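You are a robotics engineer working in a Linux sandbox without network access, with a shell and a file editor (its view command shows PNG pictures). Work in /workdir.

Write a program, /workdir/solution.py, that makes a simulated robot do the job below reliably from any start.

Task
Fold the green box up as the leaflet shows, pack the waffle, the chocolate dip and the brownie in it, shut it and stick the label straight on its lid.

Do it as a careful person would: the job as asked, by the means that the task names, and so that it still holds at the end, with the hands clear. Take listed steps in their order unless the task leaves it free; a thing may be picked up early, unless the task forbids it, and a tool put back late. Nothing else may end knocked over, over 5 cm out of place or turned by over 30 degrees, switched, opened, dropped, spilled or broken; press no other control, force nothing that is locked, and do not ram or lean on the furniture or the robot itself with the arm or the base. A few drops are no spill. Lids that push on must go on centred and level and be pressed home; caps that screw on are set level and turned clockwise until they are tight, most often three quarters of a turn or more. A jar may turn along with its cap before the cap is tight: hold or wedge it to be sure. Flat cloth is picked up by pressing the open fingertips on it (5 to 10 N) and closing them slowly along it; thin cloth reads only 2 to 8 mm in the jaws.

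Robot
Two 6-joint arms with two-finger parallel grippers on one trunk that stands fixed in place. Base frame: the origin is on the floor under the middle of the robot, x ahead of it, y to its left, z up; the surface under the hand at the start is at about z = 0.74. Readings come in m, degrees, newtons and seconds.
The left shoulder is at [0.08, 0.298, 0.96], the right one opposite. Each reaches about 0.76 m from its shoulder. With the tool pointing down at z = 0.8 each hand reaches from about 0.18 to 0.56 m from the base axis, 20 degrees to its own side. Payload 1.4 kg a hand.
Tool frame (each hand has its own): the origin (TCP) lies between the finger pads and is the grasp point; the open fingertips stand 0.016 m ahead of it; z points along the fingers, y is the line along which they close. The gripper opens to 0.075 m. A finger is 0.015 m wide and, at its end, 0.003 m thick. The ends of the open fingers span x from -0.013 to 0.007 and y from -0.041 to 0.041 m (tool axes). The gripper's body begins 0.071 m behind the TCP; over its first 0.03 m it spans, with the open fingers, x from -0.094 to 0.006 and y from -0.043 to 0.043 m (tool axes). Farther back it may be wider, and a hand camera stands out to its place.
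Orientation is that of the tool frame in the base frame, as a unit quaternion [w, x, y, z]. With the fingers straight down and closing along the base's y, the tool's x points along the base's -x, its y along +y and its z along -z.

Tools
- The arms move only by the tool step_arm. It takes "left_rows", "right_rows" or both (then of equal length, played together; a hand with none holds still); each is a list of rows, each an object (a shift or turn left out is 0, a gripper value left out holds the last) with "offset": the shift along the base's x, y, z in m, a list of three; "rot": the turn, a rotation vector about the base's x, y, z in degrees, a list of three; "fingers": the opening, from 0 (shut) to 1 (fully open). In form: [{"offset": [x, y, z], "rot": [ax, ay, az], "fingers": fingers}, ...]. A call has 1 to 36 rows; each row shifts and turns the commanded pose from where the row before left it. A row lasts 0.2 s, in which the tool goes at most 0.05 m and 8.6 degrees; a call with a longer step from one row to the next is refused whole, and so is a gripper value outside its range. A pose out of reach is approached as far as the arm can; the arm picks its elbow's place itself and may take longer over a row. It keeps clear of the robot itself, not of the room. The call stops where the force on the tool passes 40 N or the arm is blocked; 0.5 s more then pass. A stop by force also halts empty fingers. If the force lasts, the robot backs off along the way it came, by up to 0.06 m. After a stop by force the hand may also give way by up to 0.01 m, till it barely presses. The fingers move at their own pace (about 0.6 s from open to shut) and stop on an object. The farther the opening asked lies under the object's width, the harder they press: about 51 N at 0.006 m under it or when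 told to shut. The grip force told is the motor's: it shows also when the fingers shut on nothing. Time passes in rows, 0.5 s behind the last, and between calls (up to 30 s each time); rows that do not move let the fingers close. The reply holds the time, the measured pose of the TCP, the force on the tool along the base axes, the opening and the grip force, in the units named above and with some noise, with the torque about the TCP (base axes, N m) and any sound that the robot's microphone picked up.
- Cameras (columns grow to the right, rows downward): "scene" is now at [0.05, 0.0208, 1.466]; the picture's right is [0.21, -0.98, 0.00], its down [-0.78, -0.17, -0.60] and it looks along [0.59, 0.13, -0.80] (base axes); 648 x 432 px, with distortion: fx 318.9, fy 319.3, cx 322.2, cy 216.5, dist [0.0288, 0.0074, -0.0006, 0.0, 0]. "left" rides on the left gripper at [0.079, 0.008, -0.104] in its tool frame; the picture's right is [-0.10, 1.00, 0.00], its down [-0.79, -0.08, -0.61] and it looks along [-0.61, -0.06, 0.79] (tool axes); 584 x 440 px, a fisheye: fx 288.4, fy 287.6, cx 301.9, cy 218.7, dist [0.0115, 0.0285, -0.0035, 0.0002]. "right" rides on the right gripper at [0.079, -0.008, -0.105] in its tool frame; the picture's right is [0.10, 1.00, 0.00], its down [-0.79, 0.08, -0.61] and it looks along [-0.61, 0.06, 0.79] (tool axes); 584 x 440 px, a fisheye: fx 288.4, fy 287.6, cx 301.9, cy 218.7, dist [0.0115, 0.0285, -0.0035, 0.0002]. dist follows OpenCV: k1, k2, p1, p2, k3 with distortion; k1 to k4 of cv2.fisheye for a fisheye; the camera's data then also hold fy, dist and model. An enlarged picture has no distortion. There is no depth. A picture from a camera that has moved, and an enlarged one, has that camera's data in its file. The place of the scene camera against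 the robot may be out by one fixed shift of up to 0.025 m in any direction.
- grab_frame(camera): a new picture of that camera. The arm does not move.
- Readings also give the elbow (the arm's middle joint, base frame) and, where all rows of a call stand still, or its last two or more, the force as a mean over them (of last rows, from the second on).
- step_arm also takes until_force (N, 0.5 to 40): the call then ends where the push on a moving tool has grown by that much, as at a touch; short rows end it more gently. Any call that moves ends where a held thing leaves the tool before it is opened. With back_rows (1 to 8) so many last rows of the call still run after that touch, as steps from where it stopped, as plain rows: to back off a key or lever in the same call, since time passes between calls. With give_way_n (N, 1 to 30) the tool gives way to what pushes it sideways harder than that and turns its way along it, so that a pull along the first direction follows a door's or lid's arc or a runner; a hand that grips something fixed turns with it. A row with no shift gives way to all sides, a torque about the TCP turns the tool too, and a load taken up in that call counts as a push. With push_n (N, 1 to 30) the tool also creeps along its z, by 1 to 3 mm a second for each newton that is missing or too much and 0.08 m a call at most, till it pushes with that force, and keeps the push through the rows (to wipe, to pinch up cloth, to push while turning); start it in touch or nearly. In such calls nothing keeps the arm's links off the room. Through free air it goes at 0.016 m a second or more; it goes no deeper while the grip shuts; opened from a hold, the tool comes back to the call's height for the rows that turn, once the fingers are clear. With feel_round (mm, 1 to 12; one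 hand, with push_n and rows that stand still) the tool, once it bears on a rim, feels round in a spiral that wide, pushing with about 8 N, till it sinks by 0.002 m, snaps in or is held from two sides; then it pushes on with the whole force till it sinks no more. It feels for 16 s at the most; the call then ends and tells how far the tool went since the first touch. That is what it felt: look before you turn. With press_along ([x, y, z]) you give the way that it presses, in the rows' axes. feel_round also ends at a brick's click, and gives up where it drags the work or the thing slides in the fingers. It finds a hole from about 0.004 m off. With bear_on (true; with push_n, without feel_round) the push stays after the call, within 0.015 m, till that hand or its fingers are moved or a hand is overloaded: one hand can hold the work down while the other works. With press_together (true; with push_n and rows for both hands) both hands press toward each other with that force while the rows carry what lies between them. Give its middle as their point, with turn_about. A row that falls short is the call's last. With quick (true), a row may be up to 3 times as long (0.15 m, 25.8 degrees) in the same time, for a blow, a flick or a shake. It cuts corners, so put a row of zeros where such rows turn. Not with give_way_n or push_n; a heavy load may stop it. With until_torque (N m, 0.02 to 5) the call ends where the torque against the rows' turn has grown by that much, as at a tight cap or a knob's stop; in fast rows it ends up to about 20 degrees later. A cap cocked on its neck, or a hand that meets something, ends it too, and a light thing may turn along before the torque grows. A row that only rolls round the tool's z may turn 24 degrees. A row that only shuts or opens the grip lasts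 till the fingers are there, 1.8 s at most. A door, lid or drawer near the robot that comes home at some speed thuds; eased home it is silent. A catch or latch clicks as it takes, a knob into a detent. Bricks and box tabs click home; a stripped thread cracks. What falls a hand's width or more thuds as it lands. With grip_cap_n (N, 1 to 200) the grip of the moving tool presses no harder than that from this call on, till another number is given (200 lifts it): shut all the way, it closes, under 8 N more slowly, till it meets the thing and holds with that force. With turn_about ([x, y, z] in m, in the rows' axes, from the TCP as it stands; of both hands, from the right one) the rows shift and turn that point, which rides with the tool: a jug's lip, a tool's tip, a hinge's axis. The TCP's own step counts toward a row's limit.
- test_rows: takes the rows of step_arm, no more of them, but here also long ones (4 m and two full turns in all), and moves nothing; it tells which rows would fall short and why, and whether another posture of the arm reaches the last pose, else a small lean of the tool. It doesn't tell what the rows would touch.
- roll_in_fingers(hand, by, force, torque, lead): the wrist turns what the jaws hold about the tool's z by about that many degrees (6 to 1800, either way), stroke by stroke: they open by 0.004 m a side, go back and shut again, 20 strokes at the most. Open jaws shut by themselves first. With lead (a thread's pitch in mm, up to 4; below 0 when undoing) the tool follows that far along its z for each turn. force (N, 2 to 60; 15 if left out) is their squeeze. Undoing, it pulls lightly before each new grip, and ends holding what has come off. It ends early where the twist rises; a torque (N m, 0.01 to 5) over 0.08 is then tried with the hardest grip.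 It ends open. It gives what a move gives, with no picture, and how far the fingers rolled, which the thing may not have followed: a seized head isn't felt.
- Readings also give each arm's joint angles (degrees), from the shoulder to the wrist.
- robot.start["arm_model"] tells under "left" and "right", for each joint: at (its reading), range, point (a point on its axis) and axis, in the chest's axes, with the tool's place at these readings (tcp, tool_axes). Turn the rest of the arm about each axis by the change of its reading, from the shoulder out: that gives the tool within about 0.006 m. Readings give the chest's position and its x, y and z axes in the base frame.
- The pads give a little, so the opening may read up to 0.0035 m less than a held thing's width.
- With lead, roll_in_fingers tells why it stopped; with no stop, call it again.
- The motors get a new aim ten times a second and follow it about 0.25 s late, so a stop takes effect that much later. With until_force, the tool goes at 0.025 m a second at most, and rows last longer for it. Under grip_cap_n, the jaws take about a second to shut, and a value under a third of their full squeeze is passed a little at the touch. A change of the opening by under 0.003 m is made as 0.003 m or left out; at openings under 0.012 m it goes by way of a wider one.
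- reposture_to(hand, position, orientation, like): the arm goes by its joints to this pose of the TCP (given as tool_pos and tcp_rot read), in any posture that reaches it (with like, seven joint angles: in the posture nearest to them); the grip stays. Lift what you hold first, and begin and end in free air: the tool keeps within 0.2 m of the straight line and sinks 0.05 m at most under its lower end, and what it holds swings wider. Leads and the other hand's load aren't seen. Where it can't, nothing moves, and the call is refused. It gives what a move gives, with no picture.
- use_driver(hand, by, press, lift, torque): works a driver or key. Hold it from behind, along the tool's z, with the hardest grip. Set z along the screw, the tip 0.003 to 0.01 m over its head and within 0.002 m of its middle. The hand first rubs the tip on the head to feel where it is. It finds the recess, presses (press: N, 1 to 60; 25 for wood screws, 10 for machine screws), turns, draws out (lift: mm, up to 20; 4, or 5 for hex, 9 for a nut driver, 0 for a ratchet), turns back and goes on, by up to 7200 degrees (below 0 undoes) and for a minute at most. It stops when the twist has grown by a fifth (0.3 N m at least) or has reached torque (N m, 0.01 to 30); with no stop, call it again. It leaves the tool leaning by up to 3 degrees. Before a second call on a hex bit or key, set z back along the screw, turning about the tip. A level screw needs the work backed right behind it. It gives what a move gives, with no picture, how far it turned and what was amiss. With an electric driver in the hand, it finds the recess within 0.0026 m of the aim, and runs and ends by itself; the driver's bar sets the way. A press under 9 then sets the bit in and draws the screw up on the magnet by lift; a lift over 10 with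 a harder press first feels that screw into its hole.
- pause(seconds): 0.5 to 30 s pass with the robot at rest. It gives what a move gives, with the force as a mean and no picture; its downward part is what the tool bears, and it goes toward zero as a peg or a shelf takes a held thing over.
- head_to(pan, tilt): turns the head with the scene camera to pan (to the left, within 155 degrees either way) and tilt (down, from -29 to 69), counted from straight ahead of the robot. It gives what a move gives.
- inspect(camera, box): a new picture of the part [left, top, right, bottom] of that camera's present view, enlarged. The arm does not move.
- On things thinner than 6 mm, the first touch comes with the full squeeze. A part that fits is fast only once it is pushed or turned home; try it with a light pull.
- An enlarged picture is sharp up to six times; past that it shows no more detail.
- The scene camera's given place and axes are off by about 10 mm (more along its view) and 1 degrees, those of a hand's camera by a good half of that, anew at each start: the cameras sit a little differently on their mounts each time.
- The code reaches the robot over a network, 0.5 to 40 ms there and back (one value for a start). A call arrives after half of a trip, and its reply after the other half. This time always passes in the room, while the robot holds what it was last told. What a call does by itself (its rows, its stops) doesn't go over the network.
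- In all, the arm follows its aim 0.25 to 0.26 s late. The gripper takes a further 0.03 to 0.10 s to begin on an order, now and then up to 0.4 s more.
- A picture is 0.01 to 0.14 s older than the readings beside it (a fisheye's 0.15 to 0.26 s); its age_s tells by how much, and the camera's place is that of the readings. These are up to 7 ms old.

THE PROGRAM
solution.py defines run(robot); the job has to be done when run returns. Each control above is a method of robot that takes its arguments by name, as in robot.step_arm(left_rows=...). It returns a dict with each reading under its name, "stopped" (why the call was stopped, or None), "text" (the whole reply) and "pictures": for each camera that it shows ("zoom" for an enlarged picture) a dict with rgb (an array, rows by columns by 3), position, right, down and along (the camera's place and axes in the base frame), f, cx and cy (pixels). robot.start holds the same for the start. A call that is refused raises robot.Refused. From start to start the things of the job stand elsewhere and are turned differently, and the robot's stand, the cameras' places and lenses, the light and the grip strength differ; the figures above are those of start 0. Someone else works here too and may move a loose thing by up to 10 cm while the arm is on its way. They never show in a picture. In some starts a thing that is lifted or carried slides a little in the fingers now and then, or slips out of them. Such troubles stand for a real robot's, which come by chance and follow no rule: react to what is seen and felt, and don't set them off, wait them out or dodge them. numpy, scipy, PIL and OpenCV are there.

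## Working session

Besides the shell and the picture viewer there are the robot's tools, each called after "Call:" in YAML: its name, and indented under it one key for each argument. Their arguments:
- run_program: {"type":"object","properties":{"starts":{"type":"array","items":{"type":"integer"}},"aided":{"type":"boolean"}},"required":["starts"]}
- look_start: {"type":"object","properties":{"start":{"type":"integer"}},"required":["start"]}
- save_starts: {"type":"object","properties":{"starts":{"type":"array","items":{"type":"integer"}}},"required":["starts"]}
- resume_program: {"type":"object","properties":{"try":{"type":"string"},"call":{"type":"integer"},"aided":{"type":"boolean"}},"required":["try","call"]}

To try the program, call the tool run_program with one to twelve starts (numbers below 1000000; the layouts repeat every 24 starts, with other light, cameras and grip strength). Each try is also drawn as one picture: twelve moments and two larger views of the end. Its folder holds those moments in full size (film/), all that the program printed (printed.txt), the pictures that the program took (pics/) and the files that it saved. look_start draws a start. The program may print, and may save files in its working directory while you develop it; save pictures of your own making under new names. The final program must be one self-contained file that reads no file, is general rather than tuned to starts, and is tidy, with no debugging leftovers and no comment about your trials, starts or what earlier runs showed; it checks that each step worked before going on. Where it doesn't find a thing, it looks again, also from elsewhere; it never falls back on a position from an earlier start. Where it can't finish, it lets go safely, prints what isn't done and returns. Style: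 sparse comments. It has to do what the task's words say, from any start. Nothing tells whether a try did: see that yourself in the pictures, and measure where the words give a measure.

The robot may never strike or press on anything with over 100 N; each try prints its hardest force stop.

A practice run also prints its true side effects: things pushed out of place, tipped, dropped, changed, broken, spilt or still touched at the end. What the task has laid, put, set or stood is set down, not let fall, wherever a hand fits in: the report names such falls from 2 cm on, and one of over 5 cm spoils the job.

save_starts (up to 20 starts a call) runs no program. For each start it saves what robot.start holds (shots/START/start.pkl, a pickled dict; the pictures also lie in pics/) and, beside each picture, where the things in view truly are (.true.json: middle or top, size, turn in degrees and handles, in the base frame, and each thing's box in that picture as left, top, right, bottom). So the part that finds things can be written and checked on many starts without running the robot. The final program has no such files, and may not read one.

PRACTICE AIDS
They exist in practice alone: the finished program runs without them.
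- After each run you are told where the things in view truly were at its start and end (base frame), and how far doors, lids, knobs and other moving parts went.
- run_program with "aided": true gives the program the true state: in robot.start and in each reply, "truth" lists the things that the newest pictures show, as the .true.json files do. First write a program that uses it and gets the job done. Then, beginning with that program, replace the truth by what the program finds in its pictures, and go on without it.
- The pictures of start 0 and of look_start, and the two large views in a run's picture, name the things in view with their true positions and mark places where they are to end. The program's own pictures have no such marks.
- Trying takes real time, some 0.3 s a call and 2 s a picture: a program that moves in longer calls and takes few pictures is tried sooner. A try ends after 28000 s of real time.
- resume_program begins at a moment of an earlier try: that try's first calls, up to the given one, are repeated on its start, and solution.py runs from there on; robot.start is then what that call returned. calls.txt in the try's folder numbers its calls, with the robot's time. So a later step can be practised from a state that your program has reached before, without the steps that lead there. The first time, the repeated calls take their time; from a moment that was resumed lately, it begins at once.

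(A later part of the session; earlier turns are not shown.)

Call:
run_program:
  starts: [168,169,170,171,172,173,174,175,176,177,178,179]
  aided: false

```text
start 168: the program ran to its end; ended at 1214 s after 737 calls; force stops 0; side effects: none; picture: runs/092_start168/film.png
truly, at the start (base frame, m): green box middle [0.432, 0.085, 0.741], turned -76.0 degrees; waffle middle [0.457, 0.403, 0.749], turned 129.0 degrees; green box inside top [0.435, 0.086, 0.743], turned -76.0 degrees; chocolate dip middle [0.32, 0.573, 0.748], turned -28.0 degrees; brownie middle [0.336, 0.398, 0.748], turned 170.0 degrees; label middle [0.402, -0.283, 0.815], turned -84.0 degrees; green box front wall middle [0.339, 0.062, 0.741], turned to 0.0 degrees (shut 90.0, open 0.0); green box left inner wall middle [0.379, 0.29, 0.741], turned to 0.0 degrees (shut 90.0, open 0.0); green box left front ear middle [0.309, 0.185, 0.741], turned to -0.0 degrees (shut 90.0, open 0.0); green box right front ear middle [0.372, -0.062, 0.741], turned to -0.0 degrees (shut 90.0, open 0.0); green box left wall top middle [0.388, 0.255, 0.741], turned to 0.0 degrees (shut 90.0, open 0.0); green box left outer wall middle [0.397, 0.219, 0.741], turned to 0.0 degrees (shut 90.0, open 0.0); green box right outer wall middle [0.466, -0.048, 0.741], turned to 0.0 degrees (shut 90.0, open 0.0); green box right wall top middle [0.475, -0.084, 0.741], turned to 0.0 degrees (shut 90.0, open 0.0); green box left back ear middle [0.491, 0.233, 0.741], turned to 0.0 degrees (shut 90.0, open 0.0); green box right inner wall middle [0.485, -0.119, 0.741], turned to 0.0 degrees (shut 90.0, open 0.0)
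truly, at the end (base frame, m): green box middle [0.431, 0.013, 0.741], turned -90.0 degrees; brownie middle [0.411, 0.047, 0.751], turned 91.0 degrees; label middle [0.431, -0.01, 0.809], turned -88.0 degrees; label feeder middle [0.439, -0.279, 0.777], turned -84.0 degrees; green box left wall top middle [0.43, 0.113, 0.81], turned to 77.6 degrees (shut 90.0, open 0.0); green box left front ear middle [0.396, 0.112, 0.775], turned to 89.6 degrees (shut 90.0, open 0.0); green box left outer wall middle [0.43, 0.116, 0.776], turned to 89.7 degrees (shut 90.0, open 0.0)
truly, parts that move: green box front wall turns from 90 (shut) to 0 (open) degrees: 0 at the start, 0 to 162 on the way, 89.2 at the end; green box left inner wall turns from 90 (shut) to 0 (open) degrees: 0 at the start, 0 to 110.6 on the way, 101.7 at the end; green box left front ear turns from 90 (shut) to 0 (open) degrees: -0 at the start, -78.9 to 172 on the way, 89.6 at the end; green box right front ear turns from 90 (shut) to 0 (open) degrees: -0 at the start, -78.9 to 172 on the way, 89.5 at the end; green box left wall top turns from 90 (shut) to 0 (open) degrees: 0 at the start, -0.1 to 99.3 on the way, 77.6 at the end; green box left outer wall turns from 90 (shut) to 0 (open) degrees: 0 at the start, -0.1 to 90.5 on the way, 89.7 at the end; green box right outer wall turns from 90 (shut) to 0 (open) degrees: 0 at the start, 0 to 90.6 on the way, 89.6 at the end; green box right wall top turns from 90 (shut) to 0 (open) degrees: 0 at the start, -0.1 to 99.2 on the way, 87.5 at the end
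The box is packed, shut and labelled.

start 169: the program ran to its end; ended at 1240 s after 748 calls; force stops 1, the hardest at 40 N; side effects: none; picture: runs/092_start169/film.png
truly, at the start (base frame, m): green box middle [0.412, 0.06, 0.741], turned -147.0 degrees; waffle middle [0.518, 0.432, 0.749], turned 133.0 degrees; green box inside top [0.414, 0.056, 0.743], turned -147.0 degrees; chocolate dip middle [0.34, 0.303, 0.748], turned 6.0 degrees; brownie middle [0.26, 0.512, 0.748], turned -56.0 degrees; label middle [0.467, -0.302, 0.815], turned -122.0 degrees; label feeder middle [0.499, -0.322, 0.777], turned -122.0 degrees; green box front wall middle [0.36, 0.14, 0.741], turned to 0.0 degrees (shut 90.0, open 0.0); green box right lid wing middle [0.415, -0.164, 0.741], turned to 0.0 degrees (shut 90.0, open 0.0); green box left front ear middle [0.468, 0.208, 0.741], turned to -0.0 degrees (shut 90.0, open 0.0); green box right front ear middle [0.254, 0.07, 0.741], turned to -0.0 degrees (shut 90.0, open 0.0); green box right back ear middle [0.355, -0.088, 0.741], turned to 0.0 degrees (shut 90.0, open 0.0); green box tuck flap middle [0.562, -0.176, 0.741], turned to -0.0 degrees (shut 90.0, open 0.0); green box right inner wall middle [0.234, -0.054, 0.741], turned to 0.0 degrees (shut 90.0, open 0.0); green box left outer wall middle [0.528, 0.134, 0.741], turned to 0.0 degrees (shut 90.0, open 0.0); green box right outer wall middle [0.296, -0.014, 0.741], turned to 0.0 degrees (shut 90.0, open 0.0)
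truly, at the end (base frame, m): green box middle [0.432, 0.024, 0.741], turned -86.0 degrees; brownie middle [0.41, 0.057, 0.751], turned -86.0 degrees; label middle [0.43, 0.001, 0.809], turned -86.0 degrees; label feeder middle [0.499, -0.322, 0.777], turned -122.0 degrees; green box left wall top middle [0.425, 0.124, 0.81], turned to 86.3 degrees (shut 90.0, open 0.0); green box left front ear middle [0.391, 0.121, 0.775], turned to 89.5 degrees (shut 90.0, open 0.0); green box left outer wall middle [0.425, 0.127, 0.776], turned to 89.6 degrees (shut 90.0, open 0.0)
truly, parts that move: green box front wall turns from 90 (shut) to 0 (open) degrees: 0 at the start, 0 to 162 on the way, 89.2 at the end; green box right lid wing turns from 90 (shut) to 0 (open) degrees: 0 at the start, -1.5 to 168 on the way, 89.1 at the end; green box left front ear turns from 90 (shut) to 0 (open) degrees: -0 at the start, -78.9 to 172 on the way, 89.5 at the end; green box right front ear turns from 90 (shut) to 0 (open) degrees: -0 at the start, -78.9 to 172 on the way, 89.5 at the end; green box right back ear turns from 90 (shut) to 0 (open) degrees: 0 at the start, 0 to 172 on the way, 89.6 at the end; green box tuck flap turns from 90 (shut) to 0 (open) degrees: -0 at the start, -1.3 to 136.8 on the way, 88.5 at the end; green box right inner wall turns from 90 (shut) to 0 (open) degrees: 0 at the start, -1.1 to 111.3 on the way, 90.2 at the end; green box left outer wall turns from 90 (shut) to 0 (open) degrees: 0 at the start, -0.9 to 90.5 on the way, 89.6 at the end
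The box is packed, shut and labelled.

start 170: the program ran to its end; ended at 1329 s after 815 calls; force stops 0; side effects: none; picture: runs/092_start170/film.png
truly, at the start (base frame, m): green box middle [0.404, -0.057, 0.741], turned -89.0 degrees; waffle middle [0.737, 0.215, 0.749], turned 39.0 degrees; green box inside top [0.408, -0.057, 0.743], turned -89.0 degrees; chocolate dip middle [0.379, 0.241, 0.748], turned -14.0 degrees; brownie middle [0.619, 0.247, 0.748], turned 58.0 degrees; label middle [0.387, -0.423, 0.815], turned -121.0 degrees; green box right front ear middle [0.312, -0.186, 0.741], turned to -0.0 degrees (shut 90.0, open 0.0); green box left inner wall middle [0.401, 0.155, 0.741], turned to 0.0 degrees (shut 90.0, open 0.0); green box front wall middle [0.309, -0.058, 0.741], turned to 0.0 degrees (shut 90.0, open 0.0); green box left wall top middle [0.401, 0.118, 0.741], turned to 0.0 degrees (shut 90.0, open 0.0); green box left outer wall middle [0.402, 0.081, 0.741], turned to 0.0 degrees (shut 90.0, open 0.0); green box right outer wall middle [0.406, -0.194, 0.741], turned to 0.0 degrees (shut 90.0, open 0.0); green box left front ear middle [0.308, 0.069, 0.741], turned to -0.0 degrees (shut 90.0, open 0.0); green box right wall top middle [0.407, -0.232, 0.741], turned to 0.0 degrees (shut 90.0, open 0.0); green box right inner wall middle [0.407, -0.268, 0.741], turned to 0.0 degrees (shut 90.0, open 0.0); green box left back ear middle [0.496, 0.072, 0.741], turned to 0.0 degrees (shut 90.0, open 0.0)
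truly, at the end (base frame, m): green box middle [0.427, 0.015, 0.741], turned -88.0 degrees; brownie middle [0.405, 0.048, 0.751], turned 93.0 degrees; label middle [0.43, -0.006, 0.809], turned -87.0 degrees; label feeder middle [0.42, -0.442, 0.777], turned -120.0 degrees; green box left wall top middle [0.423, 0.115, 0.81], turned to 89.6 degrees (shut 90.0, open 0.0); green box left front ear middle [0.389, 0.114, 0.775], turned to 89.5 degrees (shut 90.0, open 0.0); green box left outer wall middle [0.423, 0.118, 0.776], turned to 89.6 degrees (shut 90.0, open 0.0)
truly, parts that move: green box right front ear turns from 90 (shut) to 0 (open) degrees: -0 at the start, -78.9 to 172 on the way, 89.5 at the end; green box left inner wall turns from 90 (shut) to 0 (open) degrees: 0 at the start, 0 to 108.2 on the way, 89.7 at the end; green box front wall turns from 90 (shut) to 0 (open) degrees: 0 at the start, 0 to 162.1 on the way, 89.2 at the end; green box left wall top turns from 90 (shut) to 0 (open) degrees: 0 at the start, -0.2 to 99.2 on the way, 89.6 at the end; green box left outer wall turns from 90 (shut) to 0 (open) degrees: 0 at the start, 0 to 90.5 on the way, 89.6 at the end; green box right outer wall turns from 90 (shut) to 0 (open) degrees: 0 at the start, 0 to 90.9 on the way, 89.6 at the end; green box left front ear turns from 90 (shut) to 0 (open) degrees: -0 at the start, -78.9 to 172 on the way, 89.5 at the end; green box right wall top turns from 90 (shut) to 0 (open) degrees: 0 at the start, 0 to 95.7 on the way, 88.8 at the end
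The box is packed, shut and labelled.

start 171: the program ran to its end; ended at 1292 s after 788 calls; force stops 0; side effects: none; picture: runs/092_start171/film.png
truly, at the start (base frame, m): green box middle [0.322, 0.001, 0.741], turned -81.0 degrees; waffle middle [0.607, 0.261, 0.749], turned -84.0 degrees; green box inside top [0.326, 0.002, 0.743], turned -81.0 degrees; chocolate dip middle [0.375, 0.326, 0.748], turned -84.0 degrees; brownie middle [0.274, 0.312, 0.748], turned 22.0 degrees; label middle [0.316, -0.376, 0.815], turned -101.0 degrees; green box left inner wall middle [0.289, 0.21, 0.741], turned to 0.0 degrees (shut 90.0, open 0.0); green box left wall top middle [0.295, 0.174, 0.741], turned to 0.0 degrees (shut 90.0, open 0.0); green box right outer wall middle [0.344, -0.134, 0.741], turned to 0.0 degrees (shut 90.0, open 0.0); green box left outer wall middle [0.301, 0.137, 0.741], turned to 0.0 degrees (shut 90.0, open 0.0); green box right front ear middle [0.249, -0.139, 0.741], turned to -0.0 degrees (shut 90.0, open 0.0); green box right wall top middle [0.35, -0.171, 0.741], turned to 0.0 degrees (shut 90.0, open 0.0); green box left back ear middle [0.395, 0.142, 0.741], turned to 0.0 degrees (shut 90.0, open 0.0); green box front wall middle [0.228, -0.014, 0.741], turned to 0.0 degrees (shut 90.0, open 0.0); green box right back ear middle [0.435, -0.11, 0.741], turned to 0.0 degrees (shut 90.0, open 0.0); green box right inner wall middle [0.356, -0.208, 0.741], turned to 0.0 degrees (shut 90.0, open 0.0)
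truly, at the end (base frame, m): green box middle [0.442, 0.01, 0.741], turned -94.0 degrees; label middle [0.434, -0.008, 0.809], turned -93.0 degrees; label feeder middle [0.354, -0.383, 0.777], turned -101.0 degrees
truly, parts that move: green box left inner wall turns from 90 (shut) to 0 (open) degrees: 0 at the start, 0 to 110.1 on the way, 96.4 at the end; green box left wall top turns from 90 (shut) to 0 (open) degrees: 0 at the start, -0.2 to 99.3 on the way, 83 at the end; green box right outer wall turns from 90 (shut) to 0 (open) degrees: 0 at the start, 0 to 91.4 on the way, 89.7 at the end; green box left outer wall turns from 90 (shut) to 0 (open) degrees: 0 at the start, -0.6 to 90.5 on the way, 89.6 at the end; green box right front ear turns from 90 (shut) to 0 (open) degrees: -0 at the start, -78.9 to 172 on the way, 89.6 at the end; green box right wall top turns from 90 (shut) to 0 (open) degrees: 0 at the start, 0 to 84.3 on the way, 80.8 at the end; green box left back ear turns from 90 (shut) to 0 (open) degrees: 0 at the start, 0 to 172 on the way, 89.6 at the end; green box front wall turns from 90 (shut) to 0 (open) degrees: 0 at the start, 0 to 162.1 on the way, 89.2 at the end
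The box is packed, shut and labelled.

start 172: the program ran to its end; ended at 1221 s after 774 calls; force stops 0; side effects: none; picture: runs/092_start172/film.png
truly, at the start (base frame, m): green box middle [0.465, -0.068, 0.741], turned -49.0 degrees; waffle middle [0.615, 0.276, 0.749], turned -153.0 degrees; green box inside top [0.468, -0.066, 0.743], turned -49.0 degrees; chocolate dip middle [0.406, 0.312, 0.748], turned 69.0 degrees; brownie middle [0.42, 0.2, 0.748], turned 177.0 degrees; label middle [0.491, -0.455, 0.815], turned -99.0 degrees; green box left front ear middle [0.31, -0.033, 0.741], turned to -0.0 degrees (shut 90.0, open 0.0); green box front wall middle [0.393, -0.13, 0.741], turned to 0.0 degrees (shut 90.0, open 0.0); green box left outer wall middle [0.375, 0.036, 0.741], turned to 0.0 degrees (shut 90.0, open 0.0); green box left wall top middle [0.351, 0.064, 0.741], turned to 0.0 degrees (shut 90.0, open 0.0); green box left inner wall middle [0.327, 0.092, 0.741], turned to 0.0 degrees (shut 90.0, open 0.0); green box right front ear middle [0.477, -0.226, 0.741], turned to -0.0 degrees (shut 90.0, open 0.0); green box left back ear middle [0.453, 0.09, 0.741], turned to 0.0 degrees (shut 90.0, open 0.0); green box back wall middle [0.537, -0.006, 0.741], turned to -0.0 degrees (shut 90.0, open 0.0); green box right outer wall middle [0.555, -0.172, 0.741], turned to 0.0 degrees (shut 90.0, open 0.0); green box right wall top middle [0.579, -0.201, 0.741], turned to 0.0 degrees (shut 90.0, open 0.0)
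truly, at the end (base frame, m): green box middle [0.437, 0.021, 0.741], turned -92.0 degrees; brownie middle [0.419, 0.055, 0.751], turned 88.0 degrees; label middle [0.442, 0.0, 0.809], turned -93.0 degrees; label feeder middle [0.528, -0.461, 0.777], turned -99.0 degrees; green box left front ear middle [0.406, 0.122, 0.775], turned to 89.5 degrees (shut 90.0, open 0.0); green box left wall top middle [0.44, 0.121, 0.81], turned to 84.3 degrees (shut 90.0, open 0.0)
truly, parts that move: green box left front ear turns from 90 (shut) to 0 (open) degrees: -0 at the start, -78.9 to 172 on the way, 89.5 at the end; green box front wall turns from 90 (shut) to 0 (open) degrees: 0 at the start, 0 to 162.1 on the way, 89.3 at the end; green box left outer wall turns from 90 (shut) to 0 (open) degrees: 0 at the start, -0.6 to 90.5 on the way, 89.6 at the end; green box left wall top turns from 90 (shut) to 0 (open) degrees: 0 at the start, -0.2 to 99.2 on the way, 84.3 at the end; green box left inner wall turns from 90 (shut) to 0 (open) degrees: 0 at the start, 0 to 110.8 on the way, 95.1 at the end; green box right front ear turns from 90 (shut) to 0 (open) degrees: -0 at the start, -78.9 to 172 on the way, 89.5 at the end; green box left back ear turns from 90 (shut) to 0 (open) degrees: 0 at the start, 0 to 172 on the way, 89.5 at the end; green box back wall turns from 90 (shut) to 0 (open) degrees: -0 at the start, -0 to 92.2 on the way, 91.1 at the end
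The box is packed, shut and labelled.

start 173: the program ran to its end; ended at 1243 s after 722 calls; force stops 0; side effects: none; picture: runs/092_start173/film.png
truly, at the start (base frame, m): green box middle [0.42, 0.042, 0.741], turned -87.0 degrees; waffle middle [0.511, 0.356, 0.749], turned 88.0 degrees; green box inside top [0.424, 0.042, 0.743], turned -87.0 degrees; chocolate dip middle [0.608, 0.376, 0.748], turned 37.0 degrees; brownie middle [0.407, 0.443, 0.748], turned 129.0 degrees; label middle [0.521, -0.252, 0.815], turned -119.0 degrees; label feeder middle [0.554, -0.271, 0.777], turned -119.0 degrees; green box right inner wall middle [0.43, -0.169, 0.741], turned to 0.0 degrees (shut 90.0, open 0.0); green box right wall top middle [0.429, -0.133, 0.741], turned to 0.0 degrees (shut 90.0, open 0.0); green box right front ear middle [0.332, -0.09, 0.741], turned to -0.0 degrees (shut 90.0, open 0.0); green box right outer wall middle [0.427, -0.095, 0.741], turned to 0.0 degrees (shut 90.0, open 0.0); green box left inner wall middle [0.409, 0.253, 0.741], turned to 0.0 degrees (shut 90.0, open 0.0); green box right back ear middle [0.52, -0.081, 0.741], turned to 0.0 degrees (shut 90.0, open 0.0)
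truly, at the end (base frame, m): green box middle [0.443, 0.013, 0.741], turned -92.0 degrees; brownie middle [0.424, 0.048, 0.751], turned 88.0 degrees; label middle [0.44, -0.01, 0.809], turned -93.0 degrees; label feeder middle [0.554, -0.271, 0.777], turned -119.0 degrees; green box left wall top middle [0.446, 0.113, 0.81], turned to 86.7 degrees (shut 90.0, open 0.0); green box left front ear middle [0.411, 0.114, 0.775], turned to 89.5 degrees (shut 90.0, open 0.0)
truly, parts that move: green box right inner wall turns from 90 (shut) to 0 (open) degrees: 0 at the start, 0 to 107.8 on the way, 96.9 at the end; green box right wall top turns from 90 (shut) to 0 (open) degrees: 0 at the start, 0 to 99.1 on the way, 82.5 at the end; green box right front ear turns from 90 (shut) to 0 (open) degrees: -0 at the start, -78.9 to 172 on the way, 89.6 at the end; green box right outer wall turns from 90 (shut) to 0 (open) degrees: 0 at the start, 0 to 90.6 on the way, 89.6 at the end; green box left inner wall turns from 90 (shut) to 0 (open) degrees: 0 at the start, 0 to 110.9 on the way, 92.7 at the end; green box right back ear turns from 90 (shut) to 0 (open) degrees: 0 at the start, 0 to 172 on the way, 89.6 at the end; green box left wall top turns from 90 (shut) to 0 (open) degrees: 0 at the start, -0.2 to 99.4 on the way, 86.7 at the end; green box left front ear turns from 90 (shut) to 0 (open) degrees: -0 at the start, -78.9 to 172 on the way, 89.5 at the end
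The box is packed, shut and labelled.

start 174: the program ran to its end; ended at 1166 s after 690 calls; force stops 0; side effects: none; picture: runs/092_start174/film.png
truly, at the start (base frame, m): green box middle [0.464, 0.207, 0.741], turned 160.0 degrees; waffle middle [0.487, 0.477, 0.749], turned 83.0 degrees; green box inside top [0.463, 0.203, 0.743], turned 160.0 degrees; chocolate dip middle [0.34, 0.428, 0.748], turned -86.0 degrees; brownie middle [0.276, 0.526, 0.748], turned -27.0 degrees; label middle [0.31, -0.199, 0.815], turned -95.0 degrees; green box right lid wing middle [0.289, 0.069, 0.741], turned to 0.0 degrees (shut 90.0, open 0.0); green box tuck flap middle [0.368, -0.056, 0.741], turned to -0.0 degrees (shut 90.0, open 0.0); green box lid middle [0.399, 0.029, 0.741], turned to -0.0 degrees (shut 90.0, open 0.0); green box right inner wall middle [0.266, 0.28, 0.741], turned to 0.0 degrees (shut 90.0, open 0.0); green box right wall top middle [0.3, 0.267, 0.741], turned to 0.0 degrees (shut 90.0, open 0.0); green box right back ear middle [0.312, 0.162, 0.741], turned to 0.0 degrees (shut 90.0, open 0.0); green box right outer wall middle [0.335, 0.254, 0.741], turned to 0.0 degrees (shut 90.0, open 0.0); label feeder middle [0.348, -0.202, 0.777], turned -95.0 degrees; green box back wall middle [0.432, 0.117, 0.741], turned to -0.0 degrees (shut 90.0, open 0.0); green box right front ear middle [0.377, 0.339, 0.741], turned to -0.0 degrees (shut 90.0, open 0.0)
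truly, at the end (base frame, m): green box middle [0.454, 0.026, 0.741], turned -93.0 degrees; label middle [0.454, 0.004, 0.809], turned -92.0 degrees; label feeder middle [0.348, -0.202, 0.777], turned -95.0 degrees; green box left front ear middle [0.424, 0.127, 0.775], turned to 89.6 degrees (shut 90.0, open 0.0); green box left wall top middle [0.459, 0.126, 0.81], turned to 76.4 degrees (shut 90.0, open 0.0)
truly, parts that move: green box right lid wing turns from 90 (shut) to 0 (open) degrees: 0 at the start, -2.6 to 172 on the way, 89.1 at the end; green box tuck flap turns from 90 (shut) to 0 (open) degrees: -0 at the start, -0 to 135.9 on the way, 88.6 at the end; green box lid turns from 90 (shut) to 0 (open) degrees: -0 at the start, -5.1 to 91.1 on the way, 91.1 at the end; green box right inner wall turns from 90 (shut) to 0 (open) degrees: 0 at the start, 0 to 110.9 on the way, 89.8 at the end; green box right wall top turns from 90 (shut) to 0 (open) degrees: 0 at the start, -0.2 to 99 on the way, 89.6 at the end; green box right back ear turns from 90 (shut) to 0 (open) degrees: 0 at the start, 0 to 172 on the way, 89.6 at the end; green box right outer wall turns from 90 (shut) to 0 (open) degrees: 0 at the start, 0 to 90.7 on the way, 89.6 at the end; green box back wall turns from 90 (shut) to 0 (open) degrees: -0 at the start, -0 to 92.2 on the way, 91.1 at the end
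The box is packed, shut and labelled.

start 175: the program ran to its end; ended at 1191 s after 727 calls; force stops 0; side effects: none; picture: runs/092_start175/film.png
truly, at the start (base frame, m): green box middle [0.425, 0.117, 0.741], turned -94.0 degrees; waffle middle [0.759, 0.313, 0.749], turned 55.0 degrees; green box inside top [0.429, 0.117, 0.743], turned -94.0 degrees; chocolate dip middle [0.424, 0.485, 0.748], turned -162.0 degrees; brownie middle [0.576, 0.411, 0.748], turned 15.0 degrees; label middle [0.537, -0.223, 0.815], turned -90.0 degrees; green box right front ear middle [0.323, -0.004, 0.741], turned to -0.0 degrees (shut 90.0, open 0.0); green box right outer wall middle [0.416, -0.02, 0.741], turned to 0.0 degrees (shut 90.0, open 0.0); green box front wall middle [0.33, 0.124, 0.741], turned to 0.0 degrees (shut 90.0, open 0.0); green box right wall top middle [0.414, -0.057, 0.741], turned to 0.0 degrees (shut 90.0, open 0.0); green box right inner wall middle [0.412, -0.094, 0.741], turned to 0.0 degrees (shut 90.0, open 0.0); green box right back ear middle [0.511, -0.016, 0.741], turned to 0.0 degrees (shut 90.0, open 0.0); green box left front ear middle [0.34, 0.251, 0.741], turned to -0.0 degrees (shut 90.0, open 0.0); green box back wall middle [0.521, 0.111, 0.741], turned to -0.0 degrees (shut 90.0, open 0.0); green box left outer wall middle [0.434, 0.255, 0.741], turned to 0.0 degrees (shut 90.0, open 0.0); green box right lid wing middle [0.607, -0.012, 0.741], turned to 0.0 degrees (shut 90.0, open 0.0)
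truly, at the end (base frame, m): green box middle [0.432, 0.01, 0.741], turned -89.0 degrees; brownie middle [0.413, 0.043, 0.751], turned -89.0 degrees; label middle [0.44, -0.011, 0.809], turned -89.0 degrees; green box left wall top middle [0.431, 0.11, 0.81], turned to 75.4 degrees (shut 90.0, open 0.0); green box left front ear middle [0.396, 0.109, 0.775], turned to 89.6 degrees (shut 90.0, open 0.0)
truly, parts that move: green box right front ear turns from 90 (shut) to 0 (open) degrees: -0 at the start, -78.9 to 172 on the way, 89.5 at the end; green box right outer wall turns from 90 (shut) to 0 (open) degrees: 0 at the start, 0 to 91 on the way, 89.6 at the end; green box front wall turns from 90 (shut) to 0 (open) degrees: 0 at the start, 0 to 162.1 on the way, 89.2 at the end; green box right wall top turns from 90 (shut) to 0 (open) degrees: 0 at the start, -0.1 to 92.2 on the way, 86 at the end; green box right inner wall turns from 90 (shut) to 0 (open) degrees: 0 at the start, -0.4 to 109.3 on the way, 93.4 at the end; green box right back ear turns from 90 (shut) to 0 (open) degrees: 0 at the start, 0 to 172 on the way, 89.6 at the end; green box left front ear turns from 90 (shut) to 0 (open) degrees: -0 at the start, -78.9 to 172 on the way, 89.6 at the end; green box back wall turns from 90 (shut) to 0 (open) degrees: -0 at the start, -0 to 91.1 on the way, 91.1 at the end
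The box is packed, shut and labelled.

start 176: the program ran to its end; ended at 1297 s after 782 calls; force stops 0; side effects: none; picture: runs/092_start176/film.png
truly, at the start (base frame, m): green box middle [0.393, -0.035, 0.741], turned -96.0 degrees; waffle middle [0.613, 0.253, 0.749], turned 59.0 degrees; green box inside top [0.397, -0.035, 0.743], turned -96.0 degrees; chocolate dip middle [0.513, 0.387, 0.748], turned 101.0 degrees; brownie middle [0.4, 0.296, 0.748], turned 111.0 degrees; label middle [0.363, -0.458, 0.815], turned -65.0 degrees; label feeder middle [0.398, -0.441, 0.777], turned -65.0 degrees; green box right inner wall middle [0.371, -0.245, 0.741], turned to 0.0 degrees (shut 90.0, open 0.0); green box right wall top middle [0.375, -0.208, 0.741], turned to 0.0 degrees (shut 90.0, open 0.0); green box right outer wall middle [0.379, -0.171, 0.741], turned to 0.0 degrees (shut 90.0, open 0.0); green box right front ear middle [0.286, -0.151, 0.741], turned to -0.0 degrees (shut 90.0, open 0.0); green box right back ear middle [0.473, -0.172, 0.741], turned to 0.0 degrees (shut 90.0, open 0.0); green box left inner wall middle [0.416, 0.176, 0.741], turned to 0.0 degrees (shut 90.0, open 0.0)
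truly, at the end (base frame, m): green box middle [0.45, 0.032, 0.741], turned -77.0 degrees; brownie middle [0.423, 0.061, 0.751], turned 103.0 degrees; label middle [0.458, 0.012, 0.81], turned -77.0 degrees; label feeder middle [0.398, -0.441, 0.777], turned -65.0 degrees; green box left wall top middle [0.427, 0.129, 0.81], turned to 83.3 degrees (shut 90.0, open 0.0); green box left front ear middle [0.394, 0.122, 0.775], turned to 89.6 degrees (shut 90.0, open 0.0); green box left outer wall middle [0.427, 0.133, 0.776], turned to 89.6 degrees (shut 90.0, open 0.0)
truly, parts that move: green box right inner wall turns from 90 (shut) to 0 (open) degrees: 0 at the start, 0 to 112.8 on the way, 99.8 at the end; green box right wall top turns from 90 (shut) to 0 (open) degrees: 0 at the start, 0 to 88.6 on the way, 79.4 at the end; green box right outer wall turns from 90 (shut) to 0 (open) degrees: 0 at the start, 0 to 91.4 on the way, 89.7 at the end; green box right front ear turns from 90 (shut) to 0 (open) degrees: -0 at the start, -78.9 to 172 on the way, 89.6 at the end; green box right back ear turns from 90 (shut) to 0 (open) degrees: 0 at the start, 0 to 172 on the way, 89.6 at the end; green box left inner wall turns from 90 (shut) to 0 (open) degrees: 0 at the start, 0 to 111 on the way, 96 at the end; green box left wall top turns from 90 (shut) to 0 (open) degrees: 0 at the start, -0.3 to 99.1 on the way, 83.3 at the end; green box left front ear turns from 90 (shut) to 0 (open) degrees: -0 at the start, -78.9 to 172 on the way, 89.6 at the end
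The box is packed, shut and labelled.

start 177: the program ran to its end; ended at 1376 s after 824 calls; force stops 0; side effects: none; picture: runs/092_start177/film.png
truly, at the start (base frame, m): green box middle [0.397, -0.025, 0.741], turned -87.0 degrees; waffle middle [0.607, 0.253, 0.749], turned -78.0 degrees; green box inside top [0.401, -0.025, 0.743], turned -87.0 degrees; chocolate dip middle [0.5, 0.401, 0.748], turned 154.0 degrees; brownie middle [0.375, 0.326, 0.748], turned -4.0 degrees; label middle [0.546, -0.444, 0.815], turned -97.0 degrees; green box right front ear middle [0.31, -0.158, 0.741], turned to -0.0 degrees (shut 90.0, open 0.0); green box front wall middle [0.301, -0.031, 0.741], turned to 0.0 degrees (shut 90.0, open 0.0); green box right outer wall middle [0.405, -0.163, 0.741], turned to 0.0 degrees (shut 90.0, open 0.0); green box right wall top middle [0.407, -0.2, 0.741], turned to 0.0 degrees (shut 90.0, open 0.0); green box right inner wall middle [0.409, -0.237, 0.741], turned to 0.0 degrees (shut 90.0, open 0.0); green box right back ear middle [0.498, -0.147, 0.741], turned to 0.0 degrees (shut 90.0, open 0.0); green box back wall middle [0.492, -0.02, 0.741], turned to -0.0 degrees (shut 90.0, open 0.0); green box left front ear middle [0.295, 0.096, 0.741], turned to -0.0 degrees (shut 90.0, open 0.0); green box left outer wall middle [0.389, 0.112, 0.741], turned to 0.0 degrees (shut 90.0, open 0.0); green box left wall top middle [0.386, 0.149, 0.741], turned to 0.0 degrees (shut 90.0, open 0.0)
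truly, at the end (base frame, m): green box middle [0.439, 0.016, 0.741], turned -89.0 degrees; brownie middle [0.42, 0.051, 0.751], turned -89.0 degrees; label middle [0.439, 0.001, 0.809], turned -89.0 degrees; label feeder middle [0.583, -0.449, 0.777], turned -97.0 degrees; green box left wall top middle [0.438, 0.117, 0.81], turned to 82.9 degrees (shut 90.0, open 0.0); green box left front ear middle [0.403, 0.116, 0.775], turned to 89.6 degrees (shut 90.0, open 0.0)
truly, parts that move: green box right front ear turns from 90 (shut) to 0 (open) degrees: -0 at the start, -78.9 to 172 on the way, 89.5 at the end; green box front wall turns from 90 (shut) to 0 (open) degrees: 0 at the start, 0 to 162 on the way, 89.2 at the end; green box right outer wall turns from 90 (shut) to 0 (open) degrees: 0 at the start, 0 to 90.6 on the way, 89.6 at the end; green box right wall top turns from 90 (shut) to 0 (open) degrees: 0 at the start, -0.2 to 97.9 on the way, 87.7 at the end; green box right inner wall turns from 90 (shut) to 0 (open) degrees: 0 at the start, -1.4 to 110.3 on the way, 91.7 at the end; green box right back ear turns from 90 (shut) to 0 (open) degrees: 0 at the start, 0 to 172 on the way, 89.6 at the end; green box back wall turns from 90 (shut) to 0 (open) degrees: -0 at the start, -0 to 91.1 on the way, 91.1 at the end; green box left front ear turns from 90 (shut) to 0 (open) degrees: -0 at the start, -78.9 to 172 on the way, 89.6 at the end
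The box is packed, shut and labelled.

start 178: the program ran to its end; ended at 2228 s after 1734 calls; force stops 1, the hardest at 43 N; side effects: none; picture: runs/092_start178/film.png
truly, at the start (base frame, m): green box middle [0.471, 0.067, 0.741], turned -149.0 degrees; waffle middle [0.503, 0.398, 0.749], turned -54.0 degrees; green box inside top [0.473, 0.064, 0.743], turned -149.0 degrees; chocolate dip middle [0.256, 0.273, 0.748], turned -82.0 degrees; brownie middle [0.369, 0.347, 0.748], turned -104.0 degrees; label middle [0.292, -0.34, 0.815], turned -125.0 degrees; label feeder middle [0.323, -0.362, 0.777], turned -125.0 degrees; green box front wall middle [0.422, 0.149, 0.741], turned to 0.0 degrees (shut 90.0, open 0.0); green box right front ear middle [0.314, 0.082, 0.741], turned to -0.0 degrees (shut 90.0, open 0.0); green box left front ear middle [0.532, 0.214, 0.741], turned to -0.0 degrees (shut 90.0, open 0.0); green box right outer wall middle [0.353, -0.004, 0.741], turned to 0.0 degrees (shut 90.0, open 0.0); green box right lid wing middle [0.469, -0.156, 0.741], turned to 0.0 degrees (shut 90.0, open 0.0); green box right wall top middle [0.321, -0.023, 0.741], turned to 0.0 degrees (shut 90.0, open 0.0); green box right inner wall middle [0.29, -0.042, 0.741], turned to 0.0 degrees (shut 90.0, open 0.0); green box left outer wall middle [0.589, 0.138, 0.741], turned to 0.0 degrees (shut 90.0, open 0.0); green box left wall top middle [0.621, 0.157, 0.741], turned to 0.0 degrees (shut 90.0, open 0.0)
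truly, at the end (base frame, m): 
truly, parts that move: green box front wall turns from 90 (shut) to 0 (open) degrees: 0 at the start, -0.1 to 162 on the way, 89.3 at the end; green box right front ear turns from 90 (shut) to 0 (open) degrees: -0 at the start, -78.9 to 172 on the way, 89.5 at the end; green box left front ear turns from 90 (shut) to 0 (open) degrees: -0 at the start, -78.9 to 172 on the way, 89.5 at the end; green box right outer wall turns from 90 (shut) to 0 (open) degrees: 0 at the start, -0.1 to 90.8 on the way, 89.6 at the end; green box right lid wing turns from 90 (shut) to 0 (open) degrees: 0 at the start, -1.9 to 170.7 on the way, 89.1 at the end; green box right wall top turns from 90 (shut) to 0 (open) degrees: 0 at the start, -0.2 to 98.9 on the way, 87.9 at the end; green box right inner wall turns from 90 (shut) to 0 (open) degrees: 0 at the start, -0.4 to 110.8 on the way, 91.5 at the end; green box left outer wall turns from 90 (shut) to 0 (open) degrees: 0 at the start, -0.1 to 90.5 on the way, 89.6 at the end
Not done: stick the label on (the label is not on the lid).

start 179: the program ran to its end; ended at 1696 s after 980 calls; force stops 0; side effects: none; picture: runs/092_start179/film.png
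truly, at the start (base frame, m): green box middle [0.448, -0.016, 0.741], turned -63.0 degrees; waffle middle [0.581, 0.381, 0.749], turned -44.0 degrees; green box inside top [0.452, -0.014, 0.743], turned -63.0 degrees; chocolate dip middle [0.414, 0.352, 0.748], turned -133.0 degrees; brownie middle [0.294, 0.272, 0.748], turned -159.0 degrees; label middle [0.438, -0.421, 0.815], turned -57.0 degrees; green box left inner wall middle [0.353, 0.173, 0.741], turned to 0.0 degrees (shut 90.0, open 0.0); green box front wall middle [0.363, -0.058, 0.741], turned to 0.0 degrees (shut 90.0, open 0.0); green box left wall top middle [0.37, 0.141, 0.741], turned to 0.0 degrees (shut 90.0, open 0.0); green box right front ear middle [0.421, -0.172, 0.741], turned to -0.0 degrees (shut 90.0, open 0.0); green box left outer wall middle [0.387, 0.107, 0.741], turned to 0.0 degrees (shut 90.0, open 0.0); green box left front ear middle [0.307, 0.056, 0.741], turned to -0.0 degrees (shut 90.0, open 0.0); green box left back ear middle [0.475, 0.14, 0.741], turned to 0.0 degrees (shut 90.0, open 0.0); green box right outer wall middle [0.51, -0.139, 0.741], turned to 0.0 degrees (shut 90.0, open 0.0); green box right wall top middle [0.527, -0.172, 0.741], turned to 0.0 degrees (shut 90.0, open 0.0); green box left lid wing middle [0.565, 0.174, 0.741], turned to 0.0 degrees (shut 90.0, open 0.0)
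truly, at the end (base frame, m): green box middle [0.46, 0.016, 0.741], turned -89.0 degrees; brownie middle [0.44, 0.049, 0.751], turned -88.0 degrees; label middle [0.465, -0.004, 0.809], turned -91.0 degrees; label feeder middle [0.47, -0.4, 0.777], turned -57.0 degrees; green box left wall top middle [0.458, 0.116, 0.81], turned to 88.2 degrees (shut 90.0, open 0.0); green box left front ear middle [0.423, 0.116, 0.775], turned to 89.5 degrees (shut 90.0, open 0.0)
truly, parts that move: green box left inner wall turns from 90 (shut) to 0 (open) degrees: 0 at the start, 0 to 111.3 on the way, 91.2 at the end; green box front wall turns from 90 (shut) to 0 (open) degrees: 0 at the start, 0 to 162.1 on the way, 89.2 at the end; green box left wall top turns from 90 (shut) to 0 (open) degrees: 0 at the start, -0.2 to 99.2 on the way, 88.2 at the end; green box right front ear turns from 90 (shut) to 0 (open) degrees: -0 at the start, -78.9 to 172 on the way, 89.5 at the end; green box left outer wall turns from 90 (shut) to 0 (open) degrees: 0 at the start, -1 to 90.5 on the way, 89.6 at the end; green box left front ear turns from 90 (shut) to 0 (open) degrees: -0 at the start, -78.9 to 172 on the way, 89.5 at the end; green box left back ear turns from 90 (shut) to 0 (open) degrees: 0 at the start, 0 to 172 on the way, 89.5 at the end; green box right outer wall turns from 90 (shut) to 0 (open) degrees: 0 at the start, 0 to 90.5 on the way, 89.6 at the end
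The box is packed, shut and labelled.
```

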